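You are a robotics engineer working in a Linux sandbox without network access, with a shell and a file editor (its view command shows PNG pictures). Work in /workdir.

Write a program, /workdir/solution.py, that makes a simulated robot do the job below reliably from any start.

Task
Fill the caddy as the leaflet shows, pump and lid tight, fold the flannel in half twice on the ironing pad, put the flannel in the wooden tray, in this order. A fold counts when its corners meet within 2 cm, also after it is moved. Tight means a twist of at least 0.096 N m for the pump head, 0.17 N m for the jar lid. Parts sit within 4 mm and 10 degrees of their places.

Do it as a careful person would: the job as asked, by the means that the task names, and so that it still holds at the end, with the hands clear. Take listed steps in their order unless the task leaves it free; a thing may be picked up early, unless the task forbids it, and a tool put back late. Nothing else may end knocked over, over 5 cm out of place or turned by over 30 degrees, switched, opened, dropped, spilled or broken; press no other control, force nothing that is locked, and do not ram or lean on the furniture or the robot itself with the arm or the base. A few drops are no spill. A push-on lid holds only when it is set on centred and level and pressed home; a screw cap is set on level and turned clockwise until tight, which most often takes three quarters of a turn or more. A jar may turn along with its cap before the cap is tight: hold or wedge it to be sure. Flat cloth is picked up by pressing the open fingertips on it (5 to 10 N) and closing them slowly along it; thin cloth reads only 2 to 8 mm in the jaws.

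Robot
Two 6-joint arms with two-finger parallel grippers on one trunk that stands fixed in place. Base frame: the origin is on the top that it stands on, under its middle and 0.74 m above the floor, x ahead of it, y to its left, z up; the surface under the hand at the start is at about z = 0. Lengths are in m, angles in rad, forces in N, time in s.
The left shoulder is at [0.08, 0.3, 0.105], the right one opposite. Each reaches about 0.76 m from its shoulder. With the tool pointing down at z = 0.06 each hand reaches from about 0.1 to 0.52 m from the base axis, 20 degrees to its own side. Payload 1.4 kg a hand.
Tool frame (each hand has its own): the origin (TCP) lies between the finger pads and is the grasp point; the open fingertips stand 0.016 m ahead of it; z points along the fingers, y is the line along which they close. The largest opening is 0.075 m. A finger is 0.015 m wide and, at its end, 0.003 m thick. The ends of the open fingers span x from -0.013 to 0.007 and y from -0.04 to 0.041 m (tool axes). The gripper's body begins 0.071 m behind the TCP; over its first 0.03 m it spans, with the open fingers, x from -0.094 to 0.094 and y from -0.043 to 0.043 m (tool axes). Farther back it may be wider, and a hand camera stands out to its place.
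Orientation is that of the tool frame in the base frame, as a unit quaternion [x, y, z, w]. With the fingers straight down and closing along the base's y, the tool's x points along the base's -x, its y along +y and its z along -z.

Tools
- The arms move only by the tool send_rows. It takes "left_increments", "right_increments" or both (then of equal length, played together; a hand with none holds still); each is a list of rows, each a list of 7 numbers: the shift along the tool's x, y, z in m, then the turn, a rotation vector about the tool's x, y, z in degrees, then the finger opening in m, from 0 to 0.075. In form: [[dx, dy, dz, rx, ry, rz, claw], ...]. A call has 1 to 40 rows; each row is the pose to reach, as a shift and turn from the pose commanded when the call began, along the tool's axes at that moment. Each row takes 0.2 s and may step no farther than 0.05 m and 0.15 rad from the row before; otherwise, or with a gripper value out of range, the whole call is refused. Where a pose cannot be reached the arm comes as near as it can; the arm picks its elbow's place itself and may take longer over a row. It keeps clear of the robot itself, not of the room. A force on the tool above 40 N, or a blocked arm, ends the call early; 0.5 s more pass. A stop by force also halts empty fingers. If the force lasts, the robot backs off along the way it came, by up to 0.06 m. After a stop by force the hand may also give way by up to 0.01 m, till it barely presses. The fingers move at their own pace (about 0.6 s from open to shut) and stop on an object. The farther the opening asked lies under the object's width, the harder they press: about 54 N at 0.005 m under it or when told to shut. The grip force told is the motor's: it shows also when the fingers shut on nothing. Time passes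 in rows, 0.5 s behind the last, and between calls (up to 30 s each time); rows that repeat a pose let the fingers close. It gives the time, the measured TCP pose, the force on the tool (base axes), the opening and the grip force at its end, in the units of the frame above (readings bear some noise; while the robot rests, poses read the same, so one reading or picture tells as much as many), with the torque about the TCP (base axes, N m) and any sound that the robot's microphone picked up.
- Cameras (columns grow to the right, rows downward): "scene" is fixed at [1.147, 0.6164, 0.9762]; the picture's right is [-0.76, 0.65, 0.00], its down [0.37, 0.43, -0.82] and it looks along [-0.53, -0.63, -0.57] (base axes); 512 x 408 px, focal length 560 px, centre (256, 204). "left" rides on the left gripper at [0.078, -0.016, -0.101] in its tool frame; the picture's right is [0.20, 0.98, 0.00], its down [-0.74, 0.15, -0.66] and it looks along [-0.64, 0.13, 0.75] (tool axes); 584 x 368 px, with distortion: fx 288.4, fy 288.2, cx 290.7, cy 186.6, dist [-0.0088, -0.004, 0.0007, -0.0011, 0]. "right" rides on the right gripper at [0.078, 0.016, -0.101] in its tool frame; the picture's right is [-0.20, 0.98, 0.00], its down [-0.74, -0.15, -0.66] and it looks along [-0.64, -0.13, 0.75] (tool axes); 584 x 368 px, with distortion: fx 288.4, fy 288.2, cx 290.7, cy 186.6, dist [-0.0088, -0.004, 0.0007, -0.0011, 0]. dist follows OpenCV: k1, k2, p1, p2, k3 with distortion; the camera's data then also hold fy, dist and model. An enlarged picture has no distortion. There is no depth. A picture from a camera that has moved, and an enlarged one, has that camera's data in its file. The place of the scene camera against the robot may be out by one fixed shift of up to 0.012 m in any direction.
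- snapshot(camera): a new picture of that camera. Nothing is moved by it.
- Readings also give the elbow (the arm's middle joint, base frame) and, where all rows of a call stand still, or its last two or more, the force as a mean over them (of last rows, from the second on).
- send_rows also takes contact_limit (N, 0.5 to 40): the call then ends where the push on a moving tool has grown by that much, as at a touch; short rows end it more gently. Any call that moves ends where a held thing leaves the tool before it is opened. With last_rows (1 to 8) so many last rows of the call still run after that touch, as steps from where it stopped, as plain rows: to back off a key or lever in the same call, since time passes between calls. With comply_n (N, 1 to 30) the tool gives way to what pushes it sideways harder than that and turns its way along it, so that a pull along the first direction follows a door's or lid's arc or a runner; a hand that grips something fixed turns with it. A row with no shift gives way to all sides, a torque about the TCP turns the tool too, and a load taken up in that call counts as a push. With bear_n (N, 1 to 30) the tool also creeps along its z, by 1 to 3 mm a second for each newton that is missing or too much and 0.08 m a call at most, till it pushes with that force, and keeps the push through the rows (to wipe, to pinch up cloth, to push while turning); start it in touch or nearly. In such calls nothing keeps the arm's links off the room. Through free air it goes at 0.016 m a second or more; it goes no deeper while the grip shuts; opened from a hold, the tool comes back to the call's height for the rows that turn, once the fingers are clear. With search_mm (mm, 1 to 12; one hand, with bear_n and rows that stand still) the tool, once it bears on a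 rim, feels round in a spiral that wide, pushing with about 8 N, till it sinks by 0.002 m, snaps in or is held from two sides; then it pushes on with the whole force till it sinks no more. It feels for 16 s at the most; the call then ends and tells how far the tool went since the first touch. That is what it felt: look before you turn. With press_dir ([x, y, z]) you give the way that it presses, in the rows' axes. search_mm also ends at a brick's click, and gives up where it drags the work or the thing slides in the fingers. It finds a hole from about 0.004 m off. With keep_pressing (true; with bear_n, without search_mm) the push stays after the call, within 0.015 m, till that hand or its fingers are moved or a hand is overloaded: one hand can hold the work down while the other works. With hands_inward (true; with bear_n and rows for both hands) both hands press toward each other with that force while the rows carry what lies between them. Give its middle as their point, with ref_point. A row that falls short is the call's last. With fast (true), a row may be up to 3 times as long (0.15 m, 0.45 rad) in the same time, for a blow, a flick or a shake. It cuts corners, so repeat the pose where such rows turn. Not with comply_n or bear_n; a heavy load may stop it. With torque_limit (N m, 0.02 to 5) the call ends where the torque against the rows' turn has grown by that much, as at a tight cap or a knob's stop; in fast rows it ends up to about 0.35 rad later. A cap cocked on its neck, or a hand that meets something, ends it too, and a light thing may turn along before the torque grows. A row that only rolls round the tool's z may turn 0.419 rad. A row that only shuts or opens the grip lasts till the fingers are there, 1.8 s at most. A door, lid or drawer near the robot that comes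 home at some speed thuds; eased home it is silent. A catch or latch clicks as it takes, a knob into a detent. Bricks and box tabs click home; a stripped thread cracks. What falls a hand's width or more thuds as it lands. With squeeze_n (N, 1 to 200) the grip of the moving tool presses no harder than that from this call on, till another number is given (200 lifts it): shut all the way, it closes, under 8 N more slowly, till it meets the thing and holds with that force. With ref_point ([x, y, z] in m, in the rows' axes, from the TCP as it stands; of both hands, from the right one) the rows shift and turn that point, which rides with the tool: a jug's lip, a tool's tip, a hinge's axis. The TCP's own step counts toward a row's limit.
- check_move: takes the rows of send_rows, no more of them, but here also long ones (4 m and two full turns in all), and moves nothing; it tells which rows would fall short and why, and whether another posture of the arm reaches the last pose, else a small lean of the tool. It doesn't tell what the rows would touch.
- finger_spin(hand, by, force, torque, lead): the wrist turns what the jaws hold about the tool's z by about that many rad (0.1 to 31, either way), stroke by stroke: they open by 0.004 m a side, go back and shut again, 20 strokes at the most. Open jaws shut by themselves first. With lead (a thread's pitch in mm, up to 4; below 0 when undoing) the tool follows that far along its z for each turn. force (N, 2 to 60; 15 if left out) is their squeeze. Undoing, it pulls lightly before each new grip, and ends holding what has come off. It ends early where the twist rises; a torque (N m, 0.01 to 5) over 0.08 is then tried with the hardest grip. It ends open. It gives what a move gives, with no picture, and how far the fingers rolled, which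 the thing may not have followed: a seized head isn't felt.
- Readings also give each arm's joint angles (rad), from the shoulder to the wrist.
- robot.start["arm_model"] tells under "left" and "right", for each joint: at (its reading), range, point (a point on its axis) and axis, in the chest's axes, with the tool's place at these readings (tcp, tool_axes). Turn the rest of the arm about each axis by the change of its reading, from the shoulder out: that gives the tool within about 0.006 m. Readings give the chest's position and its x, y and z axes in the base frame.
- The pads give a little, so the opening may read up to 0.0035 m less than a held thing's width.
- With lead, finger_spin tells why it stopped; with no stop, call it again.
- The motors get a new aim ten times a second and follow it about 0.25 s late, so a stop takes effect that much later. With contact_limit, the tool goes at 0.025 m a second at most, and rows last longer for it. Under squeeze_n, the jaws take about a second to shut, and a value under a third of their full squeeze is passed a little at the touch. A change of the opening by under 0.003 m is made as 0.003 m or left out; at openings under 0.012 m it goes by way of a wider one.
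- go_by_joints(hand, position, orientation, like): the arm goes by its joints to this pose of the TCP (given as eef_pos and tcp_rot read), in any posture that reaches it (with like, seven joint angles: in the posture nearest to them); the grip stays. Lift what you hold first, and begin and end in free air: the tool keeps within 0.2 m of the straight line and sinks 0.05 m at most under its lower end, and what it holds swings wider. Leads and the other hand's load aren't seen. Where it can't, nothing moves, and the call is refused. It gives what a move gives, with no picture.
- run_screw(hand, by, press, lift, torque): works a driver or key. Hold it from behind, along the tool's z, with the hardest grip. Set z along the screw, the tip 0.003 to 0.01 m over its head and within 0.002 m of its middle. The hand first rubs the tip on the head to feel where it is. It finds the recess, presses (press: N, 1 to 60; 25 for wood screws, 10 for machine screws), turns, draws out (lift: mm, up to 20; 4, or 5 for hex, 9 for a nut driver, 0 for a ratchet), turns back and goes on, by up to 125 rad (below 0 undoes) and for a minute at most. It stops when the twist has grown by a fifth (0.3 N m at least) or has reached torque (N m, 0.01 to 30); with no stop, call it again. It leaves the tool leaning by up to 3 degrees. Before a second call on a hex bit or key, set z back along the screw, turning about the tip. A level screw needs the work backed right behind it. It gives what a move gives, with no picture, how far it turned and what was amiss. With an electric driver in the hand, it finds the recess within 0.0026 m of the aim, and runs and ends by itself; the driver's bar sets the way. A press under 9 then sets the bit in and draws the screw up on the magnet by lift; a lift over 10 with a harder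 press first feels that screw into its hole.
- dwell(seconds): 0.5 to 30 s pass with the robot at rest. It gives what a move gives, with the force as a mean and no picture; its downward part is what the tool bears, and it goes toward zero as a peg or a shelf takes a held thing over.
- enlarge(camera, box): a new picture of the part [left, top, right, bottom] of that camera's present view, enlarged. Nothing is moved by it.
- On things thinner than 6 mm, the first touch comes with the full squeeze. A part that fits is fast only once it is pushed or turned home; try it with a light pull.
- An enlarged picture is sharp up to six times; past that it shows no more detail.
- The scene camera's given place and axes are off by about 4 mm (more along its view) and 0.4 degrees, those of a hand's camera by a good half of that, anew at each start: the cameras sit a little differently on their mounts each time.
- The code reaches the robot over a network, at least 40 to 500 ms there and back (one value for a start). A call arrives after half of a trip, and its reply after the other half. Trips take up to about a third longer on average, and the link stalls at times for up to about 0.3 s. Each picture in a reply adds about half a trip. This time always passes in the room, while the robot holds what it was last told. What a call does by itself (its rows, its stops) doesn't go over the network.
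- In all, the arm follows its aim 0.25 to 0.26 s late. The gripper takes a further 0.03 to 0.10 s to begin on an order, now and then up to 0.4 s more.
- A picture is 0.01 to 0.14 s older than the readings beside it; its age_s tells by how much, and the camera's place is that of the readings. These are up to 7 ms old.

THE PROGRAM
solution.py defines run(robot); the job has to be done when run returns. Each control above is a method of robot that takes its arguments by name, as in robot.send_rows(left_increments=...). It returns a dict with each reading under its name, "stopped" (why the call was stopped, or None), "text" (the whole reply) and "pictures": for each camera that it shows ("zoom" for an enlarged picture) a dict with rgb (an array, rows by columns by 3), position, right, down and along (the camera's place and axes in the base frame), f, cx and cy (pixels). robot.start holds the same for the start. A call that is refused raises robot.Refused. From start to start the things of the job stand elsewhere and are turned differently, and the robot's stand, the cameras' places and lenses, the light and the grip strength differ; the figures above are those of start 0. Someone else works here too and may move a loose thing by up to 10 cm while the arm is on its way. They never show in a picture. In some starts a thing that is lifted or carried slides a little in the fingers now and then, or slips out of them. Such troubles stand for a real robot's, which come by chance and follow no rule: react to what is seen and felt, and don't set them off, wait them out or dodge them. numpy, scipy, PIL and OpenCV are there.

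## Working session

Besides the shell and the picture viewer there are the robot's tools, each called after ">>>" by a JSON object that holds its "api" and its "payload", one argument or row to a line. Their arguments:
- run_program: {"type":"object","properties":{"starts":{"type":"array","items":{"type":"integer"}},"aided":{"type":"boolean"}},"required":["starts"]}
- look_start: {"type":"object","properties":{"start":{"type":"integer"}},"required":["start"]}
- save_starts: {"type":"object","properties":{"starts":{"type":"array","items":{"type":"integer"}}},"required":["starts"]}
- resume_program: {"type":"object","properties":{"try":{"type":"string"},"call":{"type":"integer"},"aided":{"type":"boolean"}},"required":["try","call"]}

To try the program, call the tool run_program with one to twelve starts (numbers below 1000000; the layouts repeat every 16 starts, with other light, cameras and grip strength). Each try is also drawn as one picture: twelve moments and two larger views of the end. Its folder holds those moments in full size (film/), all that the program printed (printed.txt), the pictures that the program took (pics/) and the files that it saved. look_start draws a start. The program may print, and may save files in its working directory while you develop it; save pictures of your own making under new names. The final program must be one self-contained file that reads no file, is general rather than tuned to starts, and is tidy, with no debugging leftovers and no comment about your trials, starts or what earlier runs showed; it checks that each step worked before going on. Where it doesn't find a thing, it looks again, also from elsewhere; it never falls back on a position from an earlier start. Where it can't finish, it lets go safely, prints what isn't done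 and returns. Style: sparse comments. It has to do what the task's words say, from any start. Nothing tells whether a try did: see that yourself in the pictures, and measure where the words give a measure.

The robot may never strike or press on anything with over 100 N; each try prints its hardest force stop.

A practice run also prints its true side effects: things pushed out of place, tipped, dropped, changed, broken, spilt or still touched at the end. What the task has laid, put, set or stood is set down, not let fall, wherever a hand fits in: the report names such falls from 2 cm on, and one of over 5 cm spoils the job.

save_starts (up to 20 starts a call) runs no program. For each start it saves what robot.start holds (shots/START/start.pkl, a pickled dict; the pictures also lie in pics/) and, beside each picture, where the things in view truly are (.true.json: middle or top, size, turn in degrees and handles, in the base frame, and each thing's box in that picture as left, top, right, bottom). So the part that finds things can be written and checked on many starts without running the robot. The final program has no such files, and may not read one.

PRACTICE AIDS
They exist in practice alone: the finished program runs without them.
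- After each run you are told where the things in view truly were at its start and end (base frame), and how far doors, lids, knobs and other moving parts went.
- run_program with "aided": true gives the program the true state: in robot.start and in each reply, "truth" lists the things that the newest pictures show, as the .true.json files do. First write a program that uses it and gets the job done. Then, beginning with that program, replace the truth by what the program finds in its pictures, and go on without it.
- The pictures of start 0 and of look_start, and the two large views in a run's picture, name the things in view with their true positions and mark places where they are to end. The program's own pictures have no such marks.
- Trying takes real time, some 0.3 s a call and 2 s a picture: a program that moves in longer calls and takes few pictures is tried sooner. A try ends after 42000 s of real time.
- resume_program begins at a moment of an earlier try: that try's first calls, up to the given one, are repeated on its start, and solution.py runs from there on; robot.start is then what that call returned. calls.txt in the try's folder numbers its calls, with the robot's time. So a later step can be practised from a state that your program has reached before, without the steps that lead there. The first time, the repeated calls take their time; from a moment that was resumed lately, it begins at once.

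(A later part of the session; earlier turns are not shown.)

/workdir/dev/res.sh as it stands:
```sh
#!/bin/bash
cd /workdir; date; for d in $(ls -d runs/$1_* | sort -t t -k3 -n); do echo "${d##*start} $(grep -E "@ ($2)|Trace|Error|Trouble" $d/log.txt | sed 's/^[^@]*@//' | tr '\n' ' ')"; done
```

>>> {"api": "run_program", "payload": {
  "starts": [0,1,2,3,4,5,6,8,9,10,11,13],
  "aided": true
}}

```text
start 0: the program ran to its end; ended at 524 s after 280 calls; force stops 0; side effects: wr jar lid is still touched; picture: runs/031_start0/film.png
truly, at the start (base frame, m): dispenser bottle middle [0.331, -0.718, 0.049], turned 115.0 degrees; hand cream jar middle [0.336, -0.536, 0.021], turned 95.0 degrees; tealight holder middle [0.423, -0.653, 0.017], turned 89.0 degrees; red tealight middle [0.422, -0.572, 0.008], turned 62.0 degrees; amber glass shade middle [0.423, -0.491, 0.028], turned 89.0 degrees; soap dish middle [0.496, -0.669, 0.008], turned -173.0 degrees; slatted soap rest middle [0.335, -0.472, 0.008], turned 90.0 degrees; honey soap middle [0.495, -0.511, 0.011], turned 171.0 degrees; pump head middle [0.351, -0.62, 0.051], turned 95.0 degrees; jar lid middle [0.415, -0.771, 0.007], turned 91.0 degrees; flannel middle [0.324, -0.249, 0.025], its own corners [[0.48, -0.384, 0.026], [0.459, -0.103, 0.027], [0.176, -0.119, 0.025], [0.197, -0.4, 0.025]], 100% lying open; ironing pad top [0.325, -0.25, 0.022], turned 92.0 degrees; wooden tray top [0.231, 0.061, 0.005], turned 82.0 degrees; bamboo caddy middle [0.23, -0.615, 0.009], turned 90.0 degrees; caddy leaflet middle [0.059, -0.654, 0.133], turned 90.0 degrees; pump block middle [0.344, -0.621, 0.027], turned 95.0 degrees
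truly, at the end (base frame, m): dispenser bottle middle [0.246, -0.766, 0.055], turned 88.0 degrees; hand cream jar middle [0.249, -0.701, 0.027], turned 72.0 degrees; tealight holder middle [0.423, -0.653, 0.017], turned 89.0 degrees; red tealight middle [0.422, -0.572, 0.008], turned 62.0 degrees; amber glass shade middle [0.423, -0.491, 0.028], turned 89.0 degrees; soap dish middle [0.496, -0.669, 0.008], turned -173.0 degrees; slatted soap rest middle [0.335, -0.472, 0.008], turned 90.0 degrees; honey soap middle [0.495, -0.511, 0.011], turned 171.0 degrees; pump head middle [0.24, -0.765, 0.09], turned -95.0 degrees; jar lid middle [0.249, -0.701, 0.048], turned -141.0 degrees; flannel middle [0.324, -0.249, 0.025], its own corners [[0.48, -0.384, 0.026], [0.459, -0.103, 0.027], [0.176, -0.119, 0.025], [0.197, -0.4, 0.025]], 100% lying open; ironing pad top [0.325, -0.25, 0.022], turned 92.0 degrees; wooden tray top [0.231, 0.061, 0.005], turned 82.0 degrees; bamboo caddy middle [0.25, -0.664, 0.009], turned 87.0 degrees; pump block middle [0.345, -0.617, 0.027], turned 96.0 degrees; caddy leaflet middle [0.059, -0.654, 0.133], turned 90.0 degrees
^^^^^^^^^^^^^^^^^^^^^^^^^^^^^^^^^^^^^^^^^^^^^^^^^^^^^^
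  File "solution.py", line 965, in send
    self.moved(rows, self.robot.send_rows(**{self.name + '_increments': rows}, **options))
                     ~~~~~~~~~~~~~~~~~~~~^^^^^^^^^^^^^^^^^^^^^^^^^^^^^^^^^^^^^^^^^^^^^^^^
  File "solution.py", line 1863, in g
    r=f(**k);STATE['calls']+=1;s.note(r)
           ~~~~~~~~~~~~^^
Refused: the rows must be a list of 1 to 40 entries

start 1: the program ran to its end; ended at 179 s after 113 calls; force stops 0; side effects: none; picture: runs/031_start1/film.png
truly, at the start (base frame, m): dispenser bottle middle [0.283, -0.778, 0.049], turned 113.0 degrees; hand cream jar middle [0.275, -0.604, 0.021], turned 82.0 degrees; tealight holder middle [0.37, -0.695, 0.017], turned 90.0 degrees; red tealight middle [0.434, -0.636, 0.008], turned 73.0 degrees; amber glass shade middle [0.367, -0.556, 0.028], turned 75.0 degrees; soap dish middle [0.455, -0.785, 0.008], turned 179.0 degrees; slatted soap rest middle [0.285, -0.522, 0.008], turned 90.0 degrees; honey soap middle [0.448, -0.557, 0.011], turned -158.0 degrees; pump head middle [0.301, -0.697, 0.051], turned 98.0 degrees; jar lid middle [0.382, -0.774, 0.007], turned 91.0 degrees; flannel middle [0.297, -0.3, 0.025], its own corners [[0.462, -0.425, 0.026], [0.424, -0.146, 0.027], [0.142, -0.18, 0.025], [0.181, -0.459, 0.025]], 100% lying open; ironing pad top [0.299, -0.301, 0.022], turned 95.0 degrees; wooden tray top [0.23, 0.028, 0.005], turned 89.0 degrees; bamboo caddy middle [0.18, -0.665, 0.009], turned 90.0 degrees; caddy leaflet middle [-0.06, -0.607, 0.133], turned 81.0 degrees; pump block middle [0.295, -0.698, 0.027], turned 98.0 degrees
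truly, at the end (base frame, m): dispenser bottle middle [0.185, -0.791, 0.055], turned 105.0 degrees; hand cream jar middle [0.275, -0.604, 0.021], turned 82.0 degrees; tealight holder middle [0.37, -0.695, 0.017], turned 90.0 degrees; red tealight middle [0.434, -0.636, 0.008], turned 73.0 degrees; amber glass shade middle [0.367, -0.556, 0.028], turned 75.0 degrees; soap dish middle [0.455, -0.785, 0.008], turned 179.0 degrees; slatted soap rest middle [0.285, -0.522, 0.008], turned 90.0 degrees; honey soap middle [0.448, -0.557, 0.011], turned -158.0 degrees; pump head middle [0.19, -0.788, 0.091], turned 119.0 degrees; jar lid middle [0.382, -0.774, 0.007], turned 91.0 degrees; flannel middle [0.297, -0.3, 0.025], its own corners [[0.462, -0.425, 0.026], [0.424, -0.146, 0.027], [0.142, -0.18, 0.025], [0.181, -0.459, 0.025]], 100% lying open; ironing pad top [0.299, -0.301, 0.022], turned 95.0 degrees; wooden tray top [0.23, 0.028, 0.005], turned 89.0 degrees; bamboo caddy middle [0.185, -0.688, 0.009], turned 90.0 degrees; pump block middle [0.295, -0.697, 0.027], turned 98.0 degrees; caddy leaflet middle [-0.06, -0.607, 0.133], turned 81.0 degrees
~^^^^^^^^^^^
  File "solution.py", line 1906, in g
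    t0=time.process_time();log('>',n,*[x for x in a if isinstance(x,(str,float,int))]);r=f(self,*a,**k)
                                                                                         ~^^^^^^^^^^^^^
  File "solution.py", line 1365, in grasp
    arm.go(shift(APPROACH * grip.way) @ grip.tool)
    ~~~~~~^^^^^^^^^^^^^^^^^^^^^^^^^^^^^^^^^^^^^^^^
  File "solution.py", line 976, in go
    raise Trouble('the %s hand was stopped on its way: %s' % (self.name, self.halted))
<run_path>.Trouble: the right hand was stopped on its way: out of reach

start 2: the program ran to its end; ended at 762 s after 352 calls; force stops 0; side effects: none; picture: runs/031_start2/film.png
truly, at the start (base frame, m): dispenser bottle middle [0.325, -0.729, 0.049], turned 102.0 degrees; hand cream jar middle [0.349, -0.558, 0.021], turned 85.0 degrees; tealight holder middle [0.42, -0.645, 0.017], turned 90.0 degrees; red tealight middle [0.42, -0.585, 0.008], turned 90.0 degrees; amber glass shade middle [0.433, -0.519, 0.028], turned 72.0 degrees; soap dish middle [0.504, -0.678, 0.008], turned 171.0 degrees; slatted soap rest middle [0.344, -0.487, 0.008], turned 85.0 degrees; honey soap middle [0.51, -0.549, 0.011], turned -178.0 degrees; pump head middle [0.345, -0.637, 0.051], turned 105.0 degrees; jar lid middle [0.416, -0.758, 0.007], turned 69.0 degrees; flannel middle [0.319, -0.263, 0.025], its own corners [[0.473, -0.4, 0.026], [0.458, -0.119, 0.027], [0.174, -0.13, 0.025], [0.19, -0.411, 0.025]], 100% lying open; ironing pad top [0.321, -0.264, 0.022], turned 91.0 degrees; wooden tray top [0.23, 0.053, 0.005], turned 79.0 degrees; bamboo caddy middle [0.23, -0.615, 0.009], turned 90.0 degrees; pump block middle [0.339, -0.638, 0.027], turned 105.0 degrees; caddy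 leaflet middle [-0.012, -0.643, 0.133], turned 91.0 degrees
truly, at the end (base frame, m): dispenser bottle middle [0.277, -0.718, 0.042], turned -61.0 degrees; hand cream jar middle [0.303, -0.636, 0.027], turned 5.0 degrees; tealight holder middle [0.428, -0.646, 0.017], turned 94.0 degrees; red tealight middle [0.42, -0.585, 0.008], turned 90.0 degrees; amber glass shade middle [0.442, -0.522, 0.028], turned 69.0 degrees; soap dish middle [0.504, -0.678, 0.008], turned 171.0 degrees; slatted soap rest middle [0.394, -0.478, 0.008], turned 87.0 degrees; honey soap middle [0.51, -0.549, 0.011], turned -178.0 degrees; pump head middle [0.247, -0.733, 0.051], turned 114.0 degrees; jar lid middle [0.303, -0.636, 0.046], turned 20.0 degrees; flannel middle [0.319, -0.263, 0.025], its own corners [[0.473, -0.4, 0.026], [0.458, -0.119, 0.027], [0.174, -0.13, 0.025], [0.19, -0.411, 0.025]], 100% lying open; ironing pad top [0.321, -0.264, 0.022], turned 91.0 degrees; wooden tray top [0.23, 0.053, 0.005], turned 79.0 degrees; bamboo caddy middle [0.305, -0.6, 0.009], turned 87.0 degrees; pump block middle [0.377, -0.646, 0.027], turned 87.0 degrees; wooden tray middle [0.23, 0.053, 0.015], turned 79.0 degrees
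^^^^^^^
  File "solution.py", line 1521, in install
    return self.screw(name, angle, leave)
           ~~~~~~~~~~^^^^^^^^^^^^^^^^^^^^
  File "solution.py", line 1981, in screw
    t=self.twist(angle,force,STATE['limit']);total+=t;r=self.loaded;self.look(self.seat(name))
  File "solution.py", line 1472, in twist
    axis = shift(place_of(self.seat(arm.held)) * [1, 1, 0] + cap[2, 3] * Z) @ turn(Z, yaw_of(cap))
                          ~~~~~~~~~^^^^^^^^^^
  File "solution.py", line 1318, in seat
    T = self.world[PARTS[name].base] @ seat_of(name)
                   ~~~~~^^^^^^
KeyError: None

start 3: the program ran to its end; ended at 704 s after 381 calls; force stops 1, the hardest at 40 N; side effects: none; picture: runs/031_start3/film.png
truly, at the start (base frame, m): dispenser bottle middle [0.351, -0.719, 0.049], turned 86.0 degrees; hand cream jar middle [0.326, -0.539, 0.021], turned 94.0 degrees; tealight holder middle [0.42, -0.645, 0.017], turned 90.0 degrees; red tealight middle [0.42, -0.585, 0.008], turned 90.0 degrees; amber glass shade middle [0.429, -0.517, 0.028], turned 86.0 degrees; soap dish middle [0.497, -0.669, 0.008], turned 178.0 degrees; slatted soap rest middle [0.345, -0.467, 0.008], turned 88.0 degrees; honey soap middle [0.505, -0.552, 0.011], turned 168.0 degrees; pump head middle [0.342, -0.618, 0.051], turned 81.0 degrees; jar lid middle [0.448, -0.753, 0.007], turned 89.0 degrees; flannel middle [0.293, -0.262, 0.025], its own corners [[0.444, -0.402, 0.026], [0.434, -0.121, 0.027], [0.15, -0.127, 0.025], [0.16, -0.408, 0.025]], 100% lying open; ironing pad top [0.294, -0.263, 0.022], turned 90.0 degrees; wooden tray top [0.255, 0.064, 0.005], turned 81.0 degrees; bamboo caddy middle [0.23, -0.615, 0.009], turned 90.0 degrees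; pump block middle [0.336, -0.617, 0.027], turned 81.0 degrees; caddy leaflet middle [-0.015, -0.64, 0.133], turned 81.0 degrees
truly, at the end (base frame, m): dispenser bottle middle [0.28, -0.86, 0.055], turned -7.0 degrees; hand cream jar middle [0.283, -0.792, 0.027], turned 75.0 degrees; tealight holder middle [0.422, -0.645, 0.017], turned 91.0 degrees; red tealight middle [0.42, -0.585, 0.008], turned 90.0 degrees; amber glass shade middle [0.429, -0.517, 0.028], turned 86.0 degrees; soap dish middle [0.497, -0.669, 0.008], turned 178.0 degrees; slatted soap rest middle [0.345, -0.467, 0.008], turned 88.0 degrees; honey soap middle [0.505, -0.552, 0.011], turned 168.0 degrees; pump head middle [0.282, -0.854, 0.088], turned 160.0 degrees; jar lid middle [0.283, -0.792, 0.046], turned 31.0 degrees; flannel middle [0.293, -0.262, 0.025], its own corners [[0.444, -0.402, 0.026], [0.434, -0.121, 0.027], [0.15, -0.127, 0.025], [0.16, -0.408, 0.025]], 100% lying open; ironing pad top [0.294, -0.263, 0.022], turned 90.0 degrees; wooden tray top [0.255, 0.064, 0.005], turned 81.0 degrees; bamboo caddy middle [0.287, -0.758, 0.009], turned 85.0 degrees; pump block middle [0.372, -0.631, 0.027], turned 85.0 degrees; wooden tray middle [0.255, 0.064, 0.015], turned 81.0 degrees
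^^^^^^^
  File "solution.py", line 1521, in install
    return self.screw(name, angle, leave)
           ~~~~~~~~~~^^^^^^^^^^^^^^^^^^^^
  File "solution.py", line 1981, in screw
    t=self.twist(angle,force,STATE['limit']);total+=t;r=self.loaded;self.look(self.seat(name))
  File "solution.py", line 1472, in twist
    axis = shift(place_of(self.seat(arm.held)) * [1, 1, 0] + cap[2, 3] * Z) @ turn(Z, yaw_of(cap))
                          ~~~~~~~~~^^^^^^^^^^
  File "solution.py", line 1318, in seat
    T = self.world[PARTS[name].base] @ seat_of(name)
                   ~~~~~^^^^^^
KeyError: None

start 4: the program ran to its end; ended at 181 s after 98 calls; force stops 0; side effects: wr jar lid is still touched; picture: runs/031_start4/film.png
truly, at the start (base frame, m): dispenser bottle middle [0.33, -0.739, 0.049], turned 98.0 degrees; hand cream jar middle [0.321, -0.55, 0.021], turned 84.0 degrees; tealight holder middle [0.414, -0.646, 0.017], turned 94.0 degrees; red tealight middle [0.411, -0.562, 0.008], turned 96.0 degrees; amber glass shade middle [0.42, -0.48, 0.028], turned 79.0 degrees; soap dish middle [0.501, -0.695, 0.008], turned 161.0 degrees; slatted soap rest middle [0.335, -0.472, 0.008], turned 90.0 degrees; honey soap middle [0.505, -0.492, 0.011], turned -162.0 degrees; pump head middle [0.339, -0.631, 0.051], turned 87.0 degrees; jar lid middle [0.413, -0.769, 0.007], turned 82.0 degrees; flannel middle [0.31, -0.254, 0.025], its own corners [[0.457, -0.399, 0.026], [0.455, -0.118, 0.027], [0.172, -0.114, 0.025], [0.173, -0.396, 0.025]], 100% lying open; ironing pad top [0.311, -0.255, 0.022], turned 88.0 degrees; wooden tray top [0.363, 0.072, 0.005], turned 78.0 degrees; bamboo caddy middle [0.23, -0.615, 0.009], turned 90.0 degrees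; caddy leaflet middle [0.022, -0.671, 0.133], turned 99.0 degrees; pump block middle [0.333, -0.63, 0.027], turned 87.0 degrees
truly, at the end (base frame, m): dispenser bottle middle [0.33, -0.739, 0.049], turned 98.0 degrees; hand cream jar middle [0.23, -0.652, 0.027], turned -47.0 degrees; tealight holder middle [0.414, -0.646, 0.017], turned 94.0 degrees; red tealight middle [0.411, -0.562, 0.008], turned 96.0 degrees; amber glass shade middle [0.42, -0.48, 0.028], turned 79.0 degrees; soap dish middle [0.501, -0.695, 0.008], turned 161.0 degrees; slatted soap rest middle [0.335, -0.472, 0.008], turned 90.0 degrees; honey soap middle [0.505, -0.492, 0.011], turned -162.0 degrees; pump head middle [0.339, -0.631, 0.051], turned 87.0 degrees; jar lid middle [0.23, -0.652, 0.048], turned -30.0 degrees; flannel middle [0.31, -0.254, 0.025], its own corners [[0.457, -0.399, 0.026], [0.455, -0.118, 0.027], [0.172, -0.114, 0.025], [0.173, -0.396, 0.025]], 100% lying open; ironing pad top [0.311, -0.255, 0.022], turned 88.0 degrees; wooden tray top [0.363, 0.072, 0.005], turned 78.0 degrees; bamboo caddy middle [0.23, -0.616, 0.009], turned 90.0 degrees; pump block middle [0.333, -0.63, 0.027], turned 87.0 degrees; caddy leaflet middle [0.022, -0.671, 0.133], turned 99.0 degrees
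^^^^^^^^^^^^^^^^^^^^^^^^^^^^^^^^^^^^^^^^^^^^^^^^^^^^^^
  File "solution.py", line 965, in send
    self.moved(rows, self.robot.send_rows(**{self.name + '_increments': rows}, **options))
                     ~~~~~~~~~~~~~~~~~~~~^^^^^^^^^^^^^^^^^^^^^^^^^^^^^^^^^^^^^^^^^^^^^^^^
  File "solution.py", line 1863, in g
    r=f(**k);STATE['calls']+=1;s.note(r)
           ~~~~~~~~~~~~^^
Refused: the rows must be a list of 1 to 40 entries

start 5: the program ran to its end; ended at 191 s after 103 calls; force stops 0; side effects: wr jar lid is still touched; picture: runs/031_start5/film.png
truly, at the start (base frame, m): dispenser bottle middle [0.344, -0.704, 0.049], turned 110.0 degrees; hand cream jar middle [0.33, -0.542, 0.021], turned 86.0 degrees; tealight holder middle [0.422, -0.648, 0.017], turned 89.0 degrees; red tealight middle [0.437, -0.567, 0.008], turned 52.0 degrees; amber glass shade middle [0.429, -0.47, 0.028], turned 73.0 degrees; soap dish middle [0.502, -0.695, 0.008], turned -170.0 degrees; slatted soap rest middle [0.338, -0.457, 0.008], turned 84.0 degrees; honey soap middle [0.513, -0.497, 0.011], turned 167.0 degrees; pump head middle [0.348, -0.619, 0.051], turned 93.0 degrees; jar lid middle [0.423, -0.746, 0.007], turned 97.0 degrees; flannel middle [0.309, -0.246, 0.025], its own corners [[0.465, -0.381, 0.026], [0.446, -0.101, 0.027], [0.162, -0.115, 0.025], [0.181, -0.396, 0.025]], 100% lying open; ironing pad top [0.31, -0.247, 0.022], turned 91.0 degrees; wooden tray top [0.295, 0.084, 0.005], turned 77.0 degrees; bamboo caddy middle [0.23, -0.615, 0.009], turned 90.0 degrees; pump block middle [0.342, -0.619, 0.027], turned 93.0 degrees; caddy leaflet middle [0.002, -0.656, 0.133], turned 100.0 degrees
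truly, at the end (base frame, m): dispenser bottle middle [0.344, -0.704, 0.049], turned 110.0 degrees; hand cream jar middle [0.234, -0.661, 0.027], turned -147.0 degrees; tealight holder middle [0.422, -0.648, 0.017], turned 89.0 degrees; red tealight middle [0.437, -0.567, 0.008], turned 52.0 degrees; amber glass shade middle [0.429, -0.47, 0.028], turned 73.0 degrees; soap dish middle [0.502, -0.695, 0.008], turned -170.0 degrees; slatted soap rest middle [0.338, -0.457, 0.008], turned 84.0 degrees; honey soap middle [0.513, -0.497, 0.011], turned 167.0 degrees; pump head middle [0.348, -0.619, 0.051], turned 93.0 degrees; jar lid middle [0.234, -0.661, 0.049], turned 69.0 degrees; flannel middle [0.309, -0.246, 0.025], its own corners [[0.465, -0.381, 0.026], [0.446, -0.101, 0.027], [0.162, -0.115, 0.025], [0.181, -0.396, 0.025]], 100% lying open; ironing pad top [0.31, -0.247, 0.022], turned 91.0 degrees; wooden tray top [0.295, 0.084, 0.005], turned 77.0 degrees; bamboo caddy middle [0.234, -0.626, 0.009], turned 90.0 degrees; pump block middle [0.342, -0.619, 0.027], turned 93.0 degrees; caddy leaflet middle [0.002, -0.656, 0.133], turned 100.0 degrees
^^^^^^^^^^^^^^^^^^^^^^^^^^^^^^^^^^^^^^^^^^^^^^^^^^^^^^
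  File "solution.py", line 965, in send
    self.moved(rows, self.robot.send_rows(**{self.name + '_increments': rows}, **options))
                     ~~~~~~~~~~~~~~~~~~~~^^^^^^^^^^^^^^^^^^^^^^^^^^^^^^^^^^^^^^^^^^^^^^^^
  File "solution.py", line 1863, in g
    r=f(**k);STATE['calls']+=1;s.note(r)
           ~~~~~~~~~~~~^^
Refused: the rows must be a list of 1 to 40 entries

start 6: the program ran to its end; ended at 419 s after 324 calls; force stops 0; side effects: wr dish is still touched; picture: runs/031_start6/film.png
truly, at the start (base frame, m): dispenser bottle middle [0.325, -0.703, 0.049], turned 98.0 degrees; hand cream jar middle [0.335, -0.545, 0.021], turned 90.0 degrees; tealight holder middle [0.416, -0.648, 0.017], turned 94.0 degrees; red tealight middle [0.46, -0.57, 0.008], turned 87.0 degrees; amber glass shade middle [0.431, -0.503, 0.028], turned 94.0 degrees; soap dish middle [0.505, -0.705, 0.008], turned -176.0 degrees; slatted soap rest middle [0.351, -0.48, 0.008], turned 89.0 degrees; honey soap middle [0.505, -0.487, 0.011], turned -163.0 degrees; pump head middle [0.327, -0.621, 0.051], turned 89.0 degrees; jar lid middle [0.415, -0.758, 0.007], turned 102.0 degrees; flannel middle [0.305, -0.259, 0.025], its own corners [[0.457, -0.4, 0.026], [0.447, -0.119, 0.027], [0.163, -0.124, 0.025], [0.173, -0.405, 0.025]], 100% lying open; ironing pad top [0.307, -0.261, 0.022], turned 90.0 degrees; wooden tray top [0.304, 0.09, 0.005], turned 118.0 degrees; bamboo caddy middle [0.23, -0.615, 0.009], turned 90.0 degrees; pump block middle [0.321, -0.621, 0.027], turned 89.0 degrees; caddy leaflet middle [0.065, -0.688, 0.133], turned 89.0 degrees
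truly, at the end (base frame, m): dispenser bottle middle [0.325, -0.703, 0.049], turned 98.0 degrees; hand cream jar middle [0.232, -0.651, 0.027], turned -137.0 degrees; tealight holder middle [0.416, -0.648, 0.017], turned 94.0 degrees; red tealight middle [0.46, -0.57, 0.008], turned 87.0 degrees; amber glass shade middle [0.43, -0.491, 0.028], turned 91.0 degrees; soap dish middle [0.222, -0.511, 0.028], turned 90.0 degrees; slatted soap rest middle [0.351, -0.48, 0.008], turned 89.0 degrees; honey soap middle [0.505, -0.487, 0.011], turned -163.0 degrees; pump head middle [0.323, -0.626, 0.051], turned 88.0 degrees; jar lid middle [0.415, -0.758, 0.007], turned 102.0 degrees; flannel middle [0.305, -0.259, 0.025], its own corners [[0.457, -0.4, 0.026], [0.447, -0.119, 0.027], [0.163, -0.124, 0.025], [0.173, -0.405, 0.025]], 100% lying open; ironing pad top [0.307, -0.261, 0.022], turned 90.0 degrees; wooden tray top [0.304, 0.09, 0.005], turned 118.0 degrees; bamboo caddy middle [0.23, -0.614, 0.009], turned 90.0 degrees; pump block middle [0.316, -0.626, 0.027], turned 88.0 degrees; caddy leaflet middle [0.065, -0.688, 0.133], turned 89.0 degrees
^
  File "solution.py", line 1519, in install
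    self.bring(part, self.facing(name, lambda: self.seat(name), leave))
    ~~~~~~~~~~^^^^^^^^^^^^^^^^^^^^^^^^^^^^^^^^^^^^^^^^^^^^^^^^^^^^^^^^^
  File "solution.py", line 1906, in g
    t0=time.process_time();log('>',n,*[x for x in a if isinstance(x,(str,float,int))]);r=f(self,*a,**k)
                                                                                         ~^^^^^^^^^^^^^
  File "solution.py", line 1416, in bring
    raise Trouble('the %s does not go into its place' % arm.held)
<run_path>.Trouble: the dish does not go into its place

start 8: the program ran to its end; ended at 296 s after 234 calls; force stops 0; side effects: wr dish is still touched; picture: runs/031_start8/film.png
truly, at the start (base frame, m): dispenser bottle middle [0.334, -0.735, 0.049], turned 72.0 degrees; hand cream jar middle [0.324, -0.549, 0.021], turned 89.0 degrees; tealight holder middle [0.42, -0.645, 0.017], turned 90.0 degrees; red tealight middle [0.389, -0.557, 0.008], turned 92.0 degrees; amber glass shade middle [0.503, -0.478, 0.028], turned 102.0 degrees; soap dish middle [0.5, -0.672, 0.008], turned -174.0 degrees; slatted soap rest middle [0.368, -0.467, 0.008], turned 83.0 degrees; honey soap middle [0.499, -0.572, 0.011], turned 177.0 degrees; pump head middle [0.338, -0.639, 0.051], turned 97.0 degrees; jar lid middle [0.447, -0.761, 0.007], turned 76.0 degrees; flannel middle [0.331, -0.259, 0.025], its own corners [[0.482, -0.399, 0.026], [0.472, -0.118, 0.027], [0.188, -0.123, 0.025], [0.198, -0.405, 0.025]], 100% lying open; ironing pad top [0.332, -0.26, 0.022], turned 90.0 degrees; wooden tray top [0.367, 0.056, 0.005], turned 73.0 degrees; bamboo caddy middle [0.23, -0.615, 0.009], turned 90.0 degrees; caddy leaflet middle [0.011, -0.67, 0.133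], turned 95.0 degrees; pump block middle [0.332, -0.639, 0.027], turned 97.0 degrees
truly, at the end (base frame, m): dispenser bottle middle [0.334, -0.735, 0.049], turned 72.0 degrees; hand cream jar middle [0.233, -0.653, 0.027], turned -121.0 degrees; tealight holder middle [0.42, -0.645, 0.017], turned 90.0 degrees; red tealight middle [0.389, -0.557, 0.008], turned 92.0 degrees; amber glass shade middle [0.503, -0.478, 0.028], turned 102.0 degrees; soap dish middle [0.231, -0.517, 0.028], turned -91.0 degrees; slatted soap rest middle [0.368, -0.467, 0.008], turned 83.0 degrees; honey soap middle [0.499, -0.572, 0.011], turned 177.0 degrees; pump head middle [0.338, -0.639, 0.051], turned 97.0 degrees; jar lid middle [0.447, -0.761, 0.007], turned 76.0 degrees; flannel middle [0.331, -0.259, 0.025], its own corners [[0.482, -0.399, 0.026], [0.472, -0.118, 0.027], [0.188, -0.123, 0.025], [0.198, -0.405, 0.025]], 100% lying open; ironing pad top [0.332, -0.26, 0.022], turned 90.0 degrees; wooden tray top [0.367, 0.056, 0.005], turned 73.0 degrees; bamboo caddy middle [0.232, -0.616, 0.009], turned 90.0 degrees; pump block middle [0.332, -0.639, 0.027], turned 97.0 degrees; caddy leaflet middle [0.011, -0.67, 0.133], turned 95.0 degrees
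^
  File "solution.py", line 1519, in install
    self.bring(part, self.facing(name, lambda: self.seat(name), leave))
    ~~~~~~~~~~^^^^^^^^^^^^^^^^^^^^^^^^^^^^^^^^^^^^^^^^^^^^^^^^^^^^^^^^^
  File "solution.py", line 1906, in g
    t0=time.process_time();log('>',n,*[x for x in a if isinstance(x,(str,float,int))]);r=f(self,*a,**k)
                                                                                         ~^^^^^^^^^^^^^
  File "solution.py", line 1416, in bring
    raise Trouble('the %s does not go into its place' % arm.held)
<run_path>.Trouble: the dish does not go into its place

start 9: the program ran to its end; ended at 361 s after 274 calls; force stops 0; side effects: wr light is still touched; picture: runs/031_start9/film.png
truly, at the start (base frame, m): dispenser bottle middle [0.281, -0.802, 0.049], turned 83.0 degrees; hand cream jar middle [0.271, -0.609, 0.021], turned 88.0 degrees; tealight holder middle [0.365, -0.698, 0.017], turned 89.0 degrees; red tealight middle [0.369, -0.622, 0.008], turned 78.0 degrees; amber glass shade middle [0.383, -0.537, 0.028], turned 81.0 degrees; soap dish middle [0.45, -0.766, 0.008], turned 173.0 degrees; slatted soap rest middle [0.281, -0.537, 0.008], turned 84.0 degrees; honey soap middle [0.441, -0.649, 0.011], turned 157.0 degrees; pump head middle [0.292, -0.682, 0.051], turned 92.0 degrees; jar lid middle [0.369, -0.805, 0.007], turned 70.0 degrees; flannel middle [0.312, -0.304, 0.025], its own corners [[0.474, -0.432, 0.026], [0.442, -0.153, 0.027], [0.159, -0.181, 0.025], [0.191, -0.46, 0.025]], 100% lying open; ironing pad top [0.313, -0.305, 0.022], turned 94.0 degrees; wooden tray top [0.19, 0.039, 0.005], turned 94.0 degrees; bamboo caddy middle [0.18, -0.665, 0.009], turned 90.0 degrees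; caddy leaflet middle [-0.083, -0.624, 0.133], turned 91.0 degrees; pump block middle [0.285, -0.682, 0.027], turned 92.0 degrees
truly, at the end (base frame, m): dispenser bottle middle [0.178, -0.765, 0.055], turned 38.0 degrees; hand cream jar middle [0.271, -0.609, 0.021], turned 88.0 degrees; tealight holder middle [0.179, -0.634, 0.023], turned 25.0 degrees; red tealight middle [0.178, -0.634, 0.051], turned 93.0 degrees; amber glass shade middle [0.383, -0.537, 0.028], turned 81.0 degrees; soap dish middle [0.45, -0.766, 0.008], turned 173.0 degrees; slatted soap rest middle [0.281, -0.537, 0.008], turned 84.0 degrees; honey soap middle [0.441, -0.649, 0.011], turned 157.0 degrees; pump head middle [0.292, -0.682, 0.051], turned 92.0 degrees; jar lid middle [0.369, -0.805, 0.007], turned 70.0 degrees; flannel middle [0.312, -0.304, 0.025], its own corners [[0.474, -0.432, 0.026], [0.442, -0.153, 0.027], [0.159, -0.181, 0.025], [0.191, -0.46, 0.025]], 100% lying open; ironing pad top [0.313, -0.305, 0.022], turned 94.0 degrees; wooden tray top [0.19, 0.039, 0.005], turned 94.0 degrees; bamboo caddy middle [0.179, -0.664, 0.009], turned 90.0 degrees; pump block middle [0.285, -0.682, 0.027], turned 92.0 degrees; caddy leaflet middle [-0.083, -0.624, 0.133], turned 91.0 degrees
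File "solution.py", line 1519, in install
    self.bring(part, self.facing(name, lambda: self.seat(name), leave))
    ~~~~~~~~~~^^^^^^^^^^^^^^^^^^^^^^^^^^^^^^^^^^^^^^^^^^^^^^^^^^^^^^^^^
  File "solution.py", line 1906, in g
    t0=time.process_time();log('>',n,*[x for x in a if isinstance(x,(str,float,int))]);r=f(self,*a,**k)
                                                                                         ~^^^^^^^^^^^^^
  File "solution.py", line 1416, in bring
    raise Trouble('the %s does not go into its place' % arm.held)
<run_path>.Trouble: the tealight does not go into its place

start 10: the program ran to its end; ended at 497 s after 392 calls; force stops 0; side effects: none; picture: runs/031_start10/film.png
truly, at the start (base frame, m): dispenser bottle middle [0.279, -0.804, 0.049], turned 103.0 degrees; hand cream jar middle [0.3, -0.628, 0.021], turned 100.0 degrees; tealight holder middle [0.37, -0.695, 0.017], turned 90.0 degrees; red tealight middle [0.432, -0.601, 0.008], turned 97.0 degrees; amber glass shade middle [0.373, -0.519, 0.028], turned 116.0 degrees; soap dish middle [0.449, -0.786, 0.008], turned -176.0 degrees; slatted soap rest middle [0.285, -0.504, 0.008], turned 93.0 degrees; honey soap middle [0.456, -0.527, 0.011], turned -179.0 degrees; pump head middle [0.29, -0.717, 0.051], turned 106.0 degrees; jar lid middle [0.376, -0.803, 0.007], turned 87.0 degrees; flannel middle [0.322, -0.287, 0.025], its own corners [[0.473, -0.428, 0.026], [0.463, -0.147, 0.027], [0.179, -0.151, 0.025], [0.189, -0.433, 0.025]], 100% lying open; ironing pad top [0.323, -0.288, 0.022], turned 90.0 degrees; wooden tray top [0.339, 0.036, 0.005], turned 94.0 degrees; bamboo caddy middle [0.18, -0.665, 0.009], turned 90.0 degrees; caddy leaflet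 middle [-0.031, -0.724, 0.133], turned 90.0 degrees; pump block middle [0.284, -0.718, 0.027], turned 106.0 degrees
truly, at the end (base frame, m): dispenser bottle middle [0.279, -0.804, 0.049], turned 103.0 degrees; hand cream jar middle [0.182, -0.701, 0.027], turned -125.0 degrees; tealight holder middle [0.181, -0.634, 0.023], turned -14.0 degrees; red tealight middle [0.432, -0.601, 0.008], turned 97.0 degrees; amber glass shade middle [0.373, -0.519, 0.028], turned 116.0 degrees; soap dish middle [0.181, -0.565, 0.014], turned -89.0 degrees; slatted soap rest middle [0.181, -0.564, 0.025], turned 91.0 degrees; honey soap middle [0.182, -0.562, 0.044], turned 91.0 degrees; pump head middle [0.29, -0.717, 0.051], turned 106.0 degrees; jar lid middle [0.376, -0.803, 0.007], turned 87.0 degrees; flannel middle [0.322, -0.287, 0.025], its own corners [[0.473, -0.428, 0.026], [0.463, -0.147, 0.027], [0.179, -0.151, 0.025], [0.189, -0.433, 0.025]], 100% lying open; ironing pad top [0.323, -0.288, 0.022], turned 90.0 degrees; wooden tray top [0.339, 0.036, 0.005], turned 94.0 degrees; bamboo caddy middle [0.182, -0.665, 0.009], turned 90.0 degrees; pump block middle [0.284, -0.718, 0.027], turned 106.0 degrees; caddy leaflet middle [-0.031, -0.724, 0.133], turned 90.0 degrees

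start 11: the program ran to its end; ended at 551 s after 402 calls; force stops 0; side effects: wr light is still touched; picture: runs/031_start11/film.png
truly, at the start (base frame, m): dispenser bottle middle [0.325, -0.72, 0.049], turned 103.0 degrees; hand cream jar middle [0.332, -0.559, 0.021], turned 92.0 degrees; tealight holder middle [0.42, -0.645, 0.017], turned 90.0 degrees; red tealight middle [0.42, -0.585, 0.008], turned 90.0 degrees; amber glass shade middle [0.428, -0.519, 0.028], turned 86.0 degrees; soap dish middle [0.499, -0.674, 0.008], turned 168.0 degrees; slatted soap rest middle [0.342, -0.484, 0.008], turned 73.0 degrees; honey soap middle [0.509, -0.532, 0.011], turned 176.0 degrees; pump head middle [0.33, -0.64, 0.051], turned 94.0 degrees; jar lid middle [0.413, -0.727, 0.007], turned 91.0 degrees; flannel middle [0.331, -0.239, 0.025], its own corners [[0.479, -0.384, 0.026], [0.476, -0.102, 0.027], [0.192, -0.101, 0.025], [0.195, -0.382, 0.025]], 100% lying open; ironing pad top [0.332, -0.241, 0.022], turned 88.0 degrees; wooden tray top [0.266, 0.085, 0.005], turned 79.0 degrees; bamboo caddy middle [0.23, -0.615, 0.009], turned 90.0 degrees; caddy leaflet middle [0.048, -0.641, 0.133], turned 92.0 degrees; pump block middle [0.324, -0.641, 0.027], turned 94.0 degrees
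truly, at the end (base frame, m): dispenser bottle middle [0.229, -0.718, 0.055], turned 119.0 degrees; hand cream jar middle [0.332, -0.559, 0.021], turned 92.0 degrees; tealight holder middle [0.231, -0.585, 0.023], turned 114.0 degrees; red tealight middle [0.231, -0.586, 0.054], turned 62.0 degrees; amber glass shade middle [0.428, -0.519, 0.028], turned 86.0 degrees; soap dish middle [0.499, -0.674, 0.008], turned 168.0 degrees; slatted soap rest middle [0.342, -0.484, 0.008], turned 73.0 degrees; honey soap middle [0.509, -0.532, 0.011], turned 176.0 degrees; pump head middle [0.33, -0.64, 0.051], turned 94.0 degrees; jar lid middle [0.413, -0.727, 0.007], turned 91.0 degrees; flannel middle [0.331, -0.239, 0.025], its own corners [[0.479, -0.384, 0.026], [0.476, -0.102, 0.027], [0.192, -0.101, 0.025], [0.195, -0.382, 0.025]], 100% lying open; ironing pad top [0.332, -0.241, 0.022], turned 88.0 degrees; wooden tray top [0.266, 0.085, 0.005], turned 79.0 degrees; bamboo caddy middle [0.23, -0.615, 0.009], turned 90.0 degrees; pump block middle [0.324, -0.641, 0.027], turned 94.0 degrees; caddy leaflet middle [0.048, -0.641, 0.133], turned 92.0 degrees
File "solution.py", line 1519, in install
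    self.bring(part, self.facing(name, lambda: self.seat(name), leave))
    ~~~~~~~~~~^^^^^^^^^^^^^^^^^^^^^^^^^^^^^^^^^^^^^^^^^^^^^^^^^^^^^^^^^
  File "solution.py", line 1906, in g
    t0=time.process_time();log('>',n,*[x for x in a if isinstance(x,(str,float,int))]);r=f(self,*a,**k)
                                                                                         ~^^^^^^^^^^^^^
  File "solution.py", line 1416, in bring
    raise Trouble('the %s does not go into its place' % arm.held)
<run_path>.Trouble: the tealight does not go into its place

start 13: the program ran to its end; ended at 603 s after 366 calls; force stops 0; side effects: wr light is still touched; picture: runs/031_start13/film.png
truly, at the start (base frame, m): dispenser bottle middle [0.327, -0.731, 0.049], turned 75.0 degrees; hand cream jar middle [0.342, -0.544, 0.021], turned 77.0 degrees; tealight holder middle [0.42, -0.644, 0.017], turned 90.0 degrees; red tealight middle [0.459, -0.579, 0.008], turned 81.0 degrees; amber glass shade middle [0.416, -0.506, 0.028], turned 93.0 degrees; soap dish middle [0.513, -0.672, 0.008], turned 180.0 degrees; slatted soap rest middle [0.335, -0.472, 0.008], turned 90.0 degrees; honey soap middle [0.494, -0.478, 0.011], turned 160.0 degrees; pump head middle [0.348, -0.644, 0.051], turned 77.0 degrees; jar lid middle [0.429, -0.731, 0.007], turned 112.0 degrees; flannel middle [0.327, -0.246, 0.025], its own corners [[0.476, -0.388, 0.026], [0.469, -0.107, 0.027], [0.186, -0.109, 0.025], [0.193, -0.39, 0.025]], 100% lying open; ironing pad top [0.328, -0.247, 0.022], turned 89.0 degrees; wooden tray top [0.328, 0.091, 0.005], turned 60.0 degrees; bamboo caddy middle [0.23, -0.615, 0.009], turned 90.0 degrees; caddy leaflet middle [0.05, -0.693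, 0.133], turned 94.0 degrees; pump block middle [0.342, -0.643, 0.027], turned 77.0 degrees
truly, at the end (base frame, m): dispenser bottle middle [0.231, -0.719, 0.055], turned 34.0 degrees; hand cream jar middle [0.342, -0.544, 0.021], turned 77.0 degrees; tealight holder middle [0.229, -0.584, 0.023], turned 7.0 degrees; red tealight middle [0.228, -0.584, 0.052], turned 89.0 degrees; amber glass shade middle [0.416, -0.506, 0.028], turned 93.0 degrees; soap dish middle [0.513, -0.672, 0.008], turned 180.0 degrees; slatted soap rest middle [0.335, -0.472, 0.008], turned 90.0 degrees; honey soap middle [0.494, -0.478, 0.011], turned 160.0 degrees; pump head middle [0.348, -0.644, 0.051], turned 77.0 degrees; jar lid middle [0.429, -0.731, 0.007], turned 112.0 degrees; flannel middle [0.327, -0.246, 0.025], its own corners [[0.476, -0.388, 0.026], [0.469, -0.107, 0.027], [0.186, -0.109, 0.025], [0.193, -0.39, 0.025]], 100% lying open; ironing pad top [0.328, -0.247, 0.022], turned 89.0 degrees; wooden tray top [0.328, 0.091, 0.005], turned 60.0 degrees; bamboo caddy middle [0.23, -0.615, 0.009], turned 90.0 degrees; pump block middle [0.342, -0.643, 0.027], turned 77.0 degrees; caddy leaflet middle [0.05, -0.693, 0.133], turned 94.0 degrees
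File "solution.py", line 1519, in install
    self.bring(part, self.facing(name, lambda: self.seat(name), leave))
    ~~~~~~~~~~^^^^^^^^^^^^^^^^^^^^^^^^^^^^^^^^^^^^^^^^^^^^^^^^^^^^^^^^^
  File "solution.py", line 1906, in g
    t0=time.process_time();log('>',n,*[x for x in a if isinstance(x,(str,float,int))]);r=f(self,*a,**k)
                                                                                         ~^^^^^^^^^^^^^
  File "solution.py", line 1416, in bring
    raise Trouble('the %s does not go into its place' % arm.held)
<run_path>.Trouble: the tealight does not go into its place
```

```bash
cd /workdir; for s in 6 8 9 10 11 13 0 1 2 3 4 5; do echo "== $s"; grep "@ LOW" runs/031_start$s/log.txt | sed 's/^\[\([0-9]*\) [0-9]*\] @ LOW/\1/; s/  */ /g' | cut -c1-80; done
```

```text
== 6
46 jar fun0 off0.0 OK [-0.2 -0. 1.1] tilt0.1 37s [230,-615]90
70 jar fun1 off2.0 OK [-1.7 0.1 -0.5] tilt0.0 26s [230,-615]90
87 jar fun1 off0.0 FAIL [-1.6 -1. 9.2] tilt0.4 17s [230,-615]90
114 jar fun1 off0.6 OK [-0.7 0.1 -1.2] tilt0.3 33s [230,-615]90
141 dish fun1 off0.0 OK [-0.2 -1.5 0.3] tilt0.5 9s [230,-615]90
172 dish fun1 off0.0 OK [-0.6 0.4 1.6] tilt0.1 16s [230,-615]90
211 dish fun0 off0.0 FAIL [1.4 0.6 7.4] tilt0.6 24s [230,-615]90
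228 dish fun1 off2.0 FAIL [-2.9 -1.6 7.1] tilt0.8 18s [230,-614]90
240 dish fun1 off0.0 FAIL [-0.1 -0.1 6.1] tilt0.9 10s [230,-615]90
253 dish fun1 off0.4 FAIL [0.8 0.1 6. ] tilt1.1 12s [230,-614]90
268 dish fun1 off1.4 FAIL [-1.2 0.7 6.7] tilt0.5 15s [230,-614]90
290 dish fun1 off1.7 FAIL [-3.4 -1.7 6.5] tilt1.9 25s [230,-614]90
308 dish fun1 off2.7 FAIL [-2.5 -4. 6.5] tilt1.7 20s [230,-614]90
323 dish fun1 off1.4 FAIL [ 0.1 -0.1 5.1] tilt1.8 15s [230,-615]90
== 8
42 jar fun0 off0.0 OK [-1.1 0.3 -0.5] tilt0.5 30s [230,-615]90
66 jar fun1 off2.0 OK [-0.4 0.7 -0.9] tilt1.1 27s [230,-615]90
81 jar fun1 off0.0 OK [-1.5 -0.3 -1. ] tilt1.1 15s [230,-615]90
110 dish fun0 off0.0 FAIL [0.2 0. 4.6] tilt0.4 11s [230,-615]90
127 dish fun1 off2.0 FAIL [ 0.3 -1.7 4.9] tilt1.5 18s [230,-615]90
145 dish fun1 off0.0 FAIL [-1. -1.6 4.6] tilt0.6 20s [230,-615]90
167 dish fun1 off1.0 FAIL [-2.1 -2.7 4.7] tilt0.5 25s [231,-616]90
182 dish fun1 off1.4 FAIL [-1.5 -2.3 3.9] tilt1.0 15s [231,-616]90
198 dish fun1 off1.2 FAIL [-0.9 -0.4 4.2] tilt0.8 15s [231,-616]90
214 dish fun1 off2.1 FAIL [-0.4 -1.1 5.2] tilt0.9 16s [232,-616]90
233 dish fun1 off1.4 FAIL [-0.4 -2.8 4.4] tilt2.2 18s [232,-616]90
== 9
43 bottle fun0 off0.0 OK [ 0.2 -1.2 1.8] tilt0.4 29s [180,-665]90
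61 bottle fun1 off2.0 FAIL [ 2.8 -2.4 11.5] tilt0.2 20s [180,-665]90
76 bottle fun1 off0.0 OK [-1.2 0.3 1. ] tilt0.1 15s [180,-665]90
115 holder fun0 off0.0 OK [-0.8 -1.5 -0.2] tilt0.4 27s [180,-665]90
129 holder fun1 off2.0 OK [ 0.2 -1.8 -0.7] tilt0.3 14s [180,-665]90
144 holder fun1 off0.0 OK [-0.7 -1.2 -0.9] tilt0.1 15s [180,-665]90
172 tealight fun0 off0.0 FAIL [-0.5 0.2 5. ] tilt0.3 17s [178,-664]90
188 tealight fun1 off2.0 FAIL [-0.9 -0.9 5.2] tilt0.3 20s [178,-664]90
200 tealight fun1 off0.0 FAIL [-0.5 -0.1 5.6] tilt0.4 14s [178,-664]90
215 tealight fun1 off0.4 FAIL [-1.3 0.7 6. ] tilt0.3 18s [178,-664]90
228 tealight fun1 off1.7 FAIL [-1.9 -0.4 6. ] tilt0.3 14s [179,-664]90
244 tealight fun1 off1.2 FAIL [-1.9 -0.8 6.2] tilt0.5 20s [179,-664]90
256 tealight fun1 off1.0 FAIL [-0. 0.4 6.5] tilt0.4 14s [179,-664]90
273 tealight fun1 off0.6 FAIL [-1.4 -0. 6.3] tilt0.3 22s [179,-664]90
== 10
43 jar fun0 off0.0 OK [-0.9 -0.2 1.5] tilt0.6 32s [180,-665]90
60 jar fun1 off2.0 OK [-1.6 -0.3 1.7] tilt1.0 16s [180,-665]90
84 jar fun1 off0.0 OK [-1.1 -0.2 1.1] tilt0.6 27s [181,-665]90
120 dish fun1 off0.0 OK [-1.2 -1. 0.9] tilt0.8 22s [181,-665]90
156 dish fun0 off0.0 OK [-0.4 0.3 2.4] tilt1.6 20s [181,-665]90
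170 dish fun1 off2.0 OK [0.1 1.5 2. ] tilt1.2 16s [180,-665]90
185 dish fun1 off0.0 FAIL [-2.3 -1.2 7.5] tilt1.8 18s [180,-665]90
207 dish fun1 off0.6 OK [ 0.3 -0.2 2. ] tilt1.4 28s [180,-665]90
235 rest fun0 off0.0 OK [0.2 0.2 1.9] tilt0.3 14s [180,-665]90
247 rest fun1 off2.0 FAIL [-3.9 -0.6 6.2] tilt0.8 13s [180,-665]90
266 rest fun1 off0.0 OK [-0.7 -0.2 1.9] tilt0.5 17s [180,-665]90
296 soap fun1 off0.0 OK [-0.1 0.4 0.2] tilt0.6 12s [180,-665]90
338 holder fun0 off0.0 OK [-0.2 -0.1 -1.3] tilt0.4 34s [180,-665]90
363 holder fun1 off2.0 OK [ 0.2 -0.3 -0.2] tilt0.4 30s [180,-665]90
388 holder fun1 off0.0 OK [-0.1 -1. -1.4] tilt0.2 30s [180,-664]90
== 11
43 bottle fun0 off0.0 OK [ 0.5 -0.4 0.2] tilt0.1 35s [230,-615]90
61 bottle fun1 off2.0 FAIL [-0.9 -1.2 5.8] tilt0.3 21s [230,-615]90
84 bottle fun1 off0.0 FAIL [-0.6 -1.1 5.8] tilt0.2 29s [230,-615]90
101 bottle fun1 off0.9 FAIL [-0.2 -1.2 5.8] tilt0.7 19s [230,-615]90
118 bottle fun1 off1.4 FAIL [ 0. -1. 8.5] tilt0.3 20s [230,-615]90
138 bottle fun1 off1.8 FAIL [-0.5 -2.9 11.2] tilt1.0 23s [230,-615]90
166 bottle fun1 off1.0 OK [-0.6 -0.8 0.6] tilt0.5 39s [230,-614]90
199 holder fun0 off0.0 OK [-0.5 0.3 0.5] tilt0.3 21s [230,-614]90
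217 holder fun1 off2.0 OK [-1.5 -0.4 0.5] tilt0.4 20s [230,-614]90
242 holder fun1 off0.0 OK [-0.9 -0.6 0.2] tilt0.0 32s [230,-614]90
285 tealight fun0 off0.0 OK [ 0.2 -0.8 2.2] tilt0.3 35s [230,-614]90
299 tealight fun1 off2.0 OK [2.3 1.7 2.3] tilt0.5 16s [230,-614]90
322 tealight fun1 off0.0 FAIL [0.9 0.4 2.5] tilt0.2 29s [230,-615]90
335 tealight fun1 off1.0 FAIL [0.6 0.7 2.6] tilt0.5 13s [230,-615]90
356 tealight fun1 off0.8 FAIL [1.2 1.2 2.6] tilt0.1 25s [230,-615]90
371 tealight fun1 off2.9 FAIL [-1.2 -3.7 7. ] tilt1.2 17s [230,-615]90
389 tealight fun1 off1.9 FAIL [-2. -2.3 6.6] tilt1.2 22s [230,-615]90
401 tealight fun1 off0.5 FAIL [1.8 1.6 3.1] tilt0.6 11s [230,-615]90
== 13
46 bottle fun0 off0.0 OK [ 0.8 -0.8 -0.1] tilt0.3 35s [230,-615]90
72 bottle fun1 off2.0 OK [-0.1 -1. -0.2] tilt0.3 40s [230,-615]90
100 bottle fun1 off0.0 OK [ 1.5 -0.5 -0.4] tilt0.2 44s [230,-615]90
137 holder fun0 off0.0 OK [ 0.9 -0.5 -0.7] tilt0.4 30s [230,-615]90
155 holder fun1 off2.0 OK [-1.1 -1.8 -0.8] tilt0.6 23s [230,-615]90
180 holder fun1 off0.0 OK [-1.2 -1.8 -0.8] tilt0.6 37s [230,-615]90
221 tealight fun0 off0.0 FAIL [-0.2 -1.2 4.6] tilt0.8 44s [230,-615]90
246 tealight fun1 off2.0 FAIL [ 0.8 -1.2 4.8] tilt0.8 40s [230,-615]90
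268 tealight fun1 off0.0 FAIL [ 0.8 -0.9 4.4] tilt1.0 32s [230,-615]90
294 tealight fun1 off0.4 FAIL [-0.4 -1. 4.6] tilt0.5 42s [230,-615]90
310 tealight fun1 off0.4 FAIL [-0.5 -0.9 4.4] tilt0.5 21s [230,-615]90
328 tealight fun1 off1.1 FAIL [-0.9 -0.2 4.4] tilt0.1 22s [230,-615]90
345 tealight fun1 off1.8 FAIL [ 1.2 -0.1 4.5] tilt0.6 23s [230,-615]90
365 tealight fun1 off1.9 FAIL [ 0.9 -0.1 4.6] tilt0.7 27s [230,-615]90
== 0
32 bottle fun1 off0.0 OK [-0.6 -0.9 1.2] tilt0.3 19s [230,-614]90
73 pump fun1 off0.0 OK [-0. 1.5 5.6] tilt0.5 31s [230,-615]90
205 jar fun1 off0.0 OK [-0.3 -1.8 0.1] tilt0.9 45s [245,-659]89
247 lid fun1 off0.0 OK [ 0.1 -0.8 5.5] tilt0.6 43s [245,-658]89
== 1
41 bottle fun1 off0.0 OK [-1. 0.1 1. ] tilt0.2 31s [180,-665]90
72 pump fun1 off0.0 OK [0.6 0.1 5.4] tilt0.5 14s [180,-665]90
== 2
37 bottle fun1 off0.0 OK [-0.8 -0.9 0.6] tilt0.5 28s [230,-615]90
73 pump fun1 off0.0 OK [ 0.3 -0.4 5.3] tilt1.0 23s [230,-615]90
210 jar fun1 off0.0 OK [ 0.1 -0.5 0.3] tilt0.1 52s [291,-582]91
249 lid fun1 off0.0 OK [0.1 0.3 5.4] tilt0.7 44s [291,-582]91
== 3
40 bottle fun1 off0.0 OK [-0.7 -0.1 0. ] tilt0.3 26s [230,-615]90
76 pump fun1 off0.0 OK [-0.4 -0.5 5.4] tilt0.5 21s [230,-615]90
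201 jar fun1 off0.0 OK [-0.9 -1. 0.1] tilt0.7 26s [255,-649]90
235 lid fun1 off0.0 OK [-1.1 0.2 4.2] tilt1.3 22s [255,-650]90
== 4
37 jar fun1 off0.0 OK [ 0.8 0.4 -0.1] tilt0.5 26s [230,-615]90
81 lid fun1 off0.0 OK [ 0.4 -0.1 6.1] tilt0.5 44s [230,-616]90
== 5
43 jar fun1 off0.0 OK [-0.7 0.9 -0.4] tilt1.2 38s [230,-615]90
84 lid fun1 off0.0 OK [ 0.3 -0.2 5.5] tilt1.0 41s [230,-616]90
```

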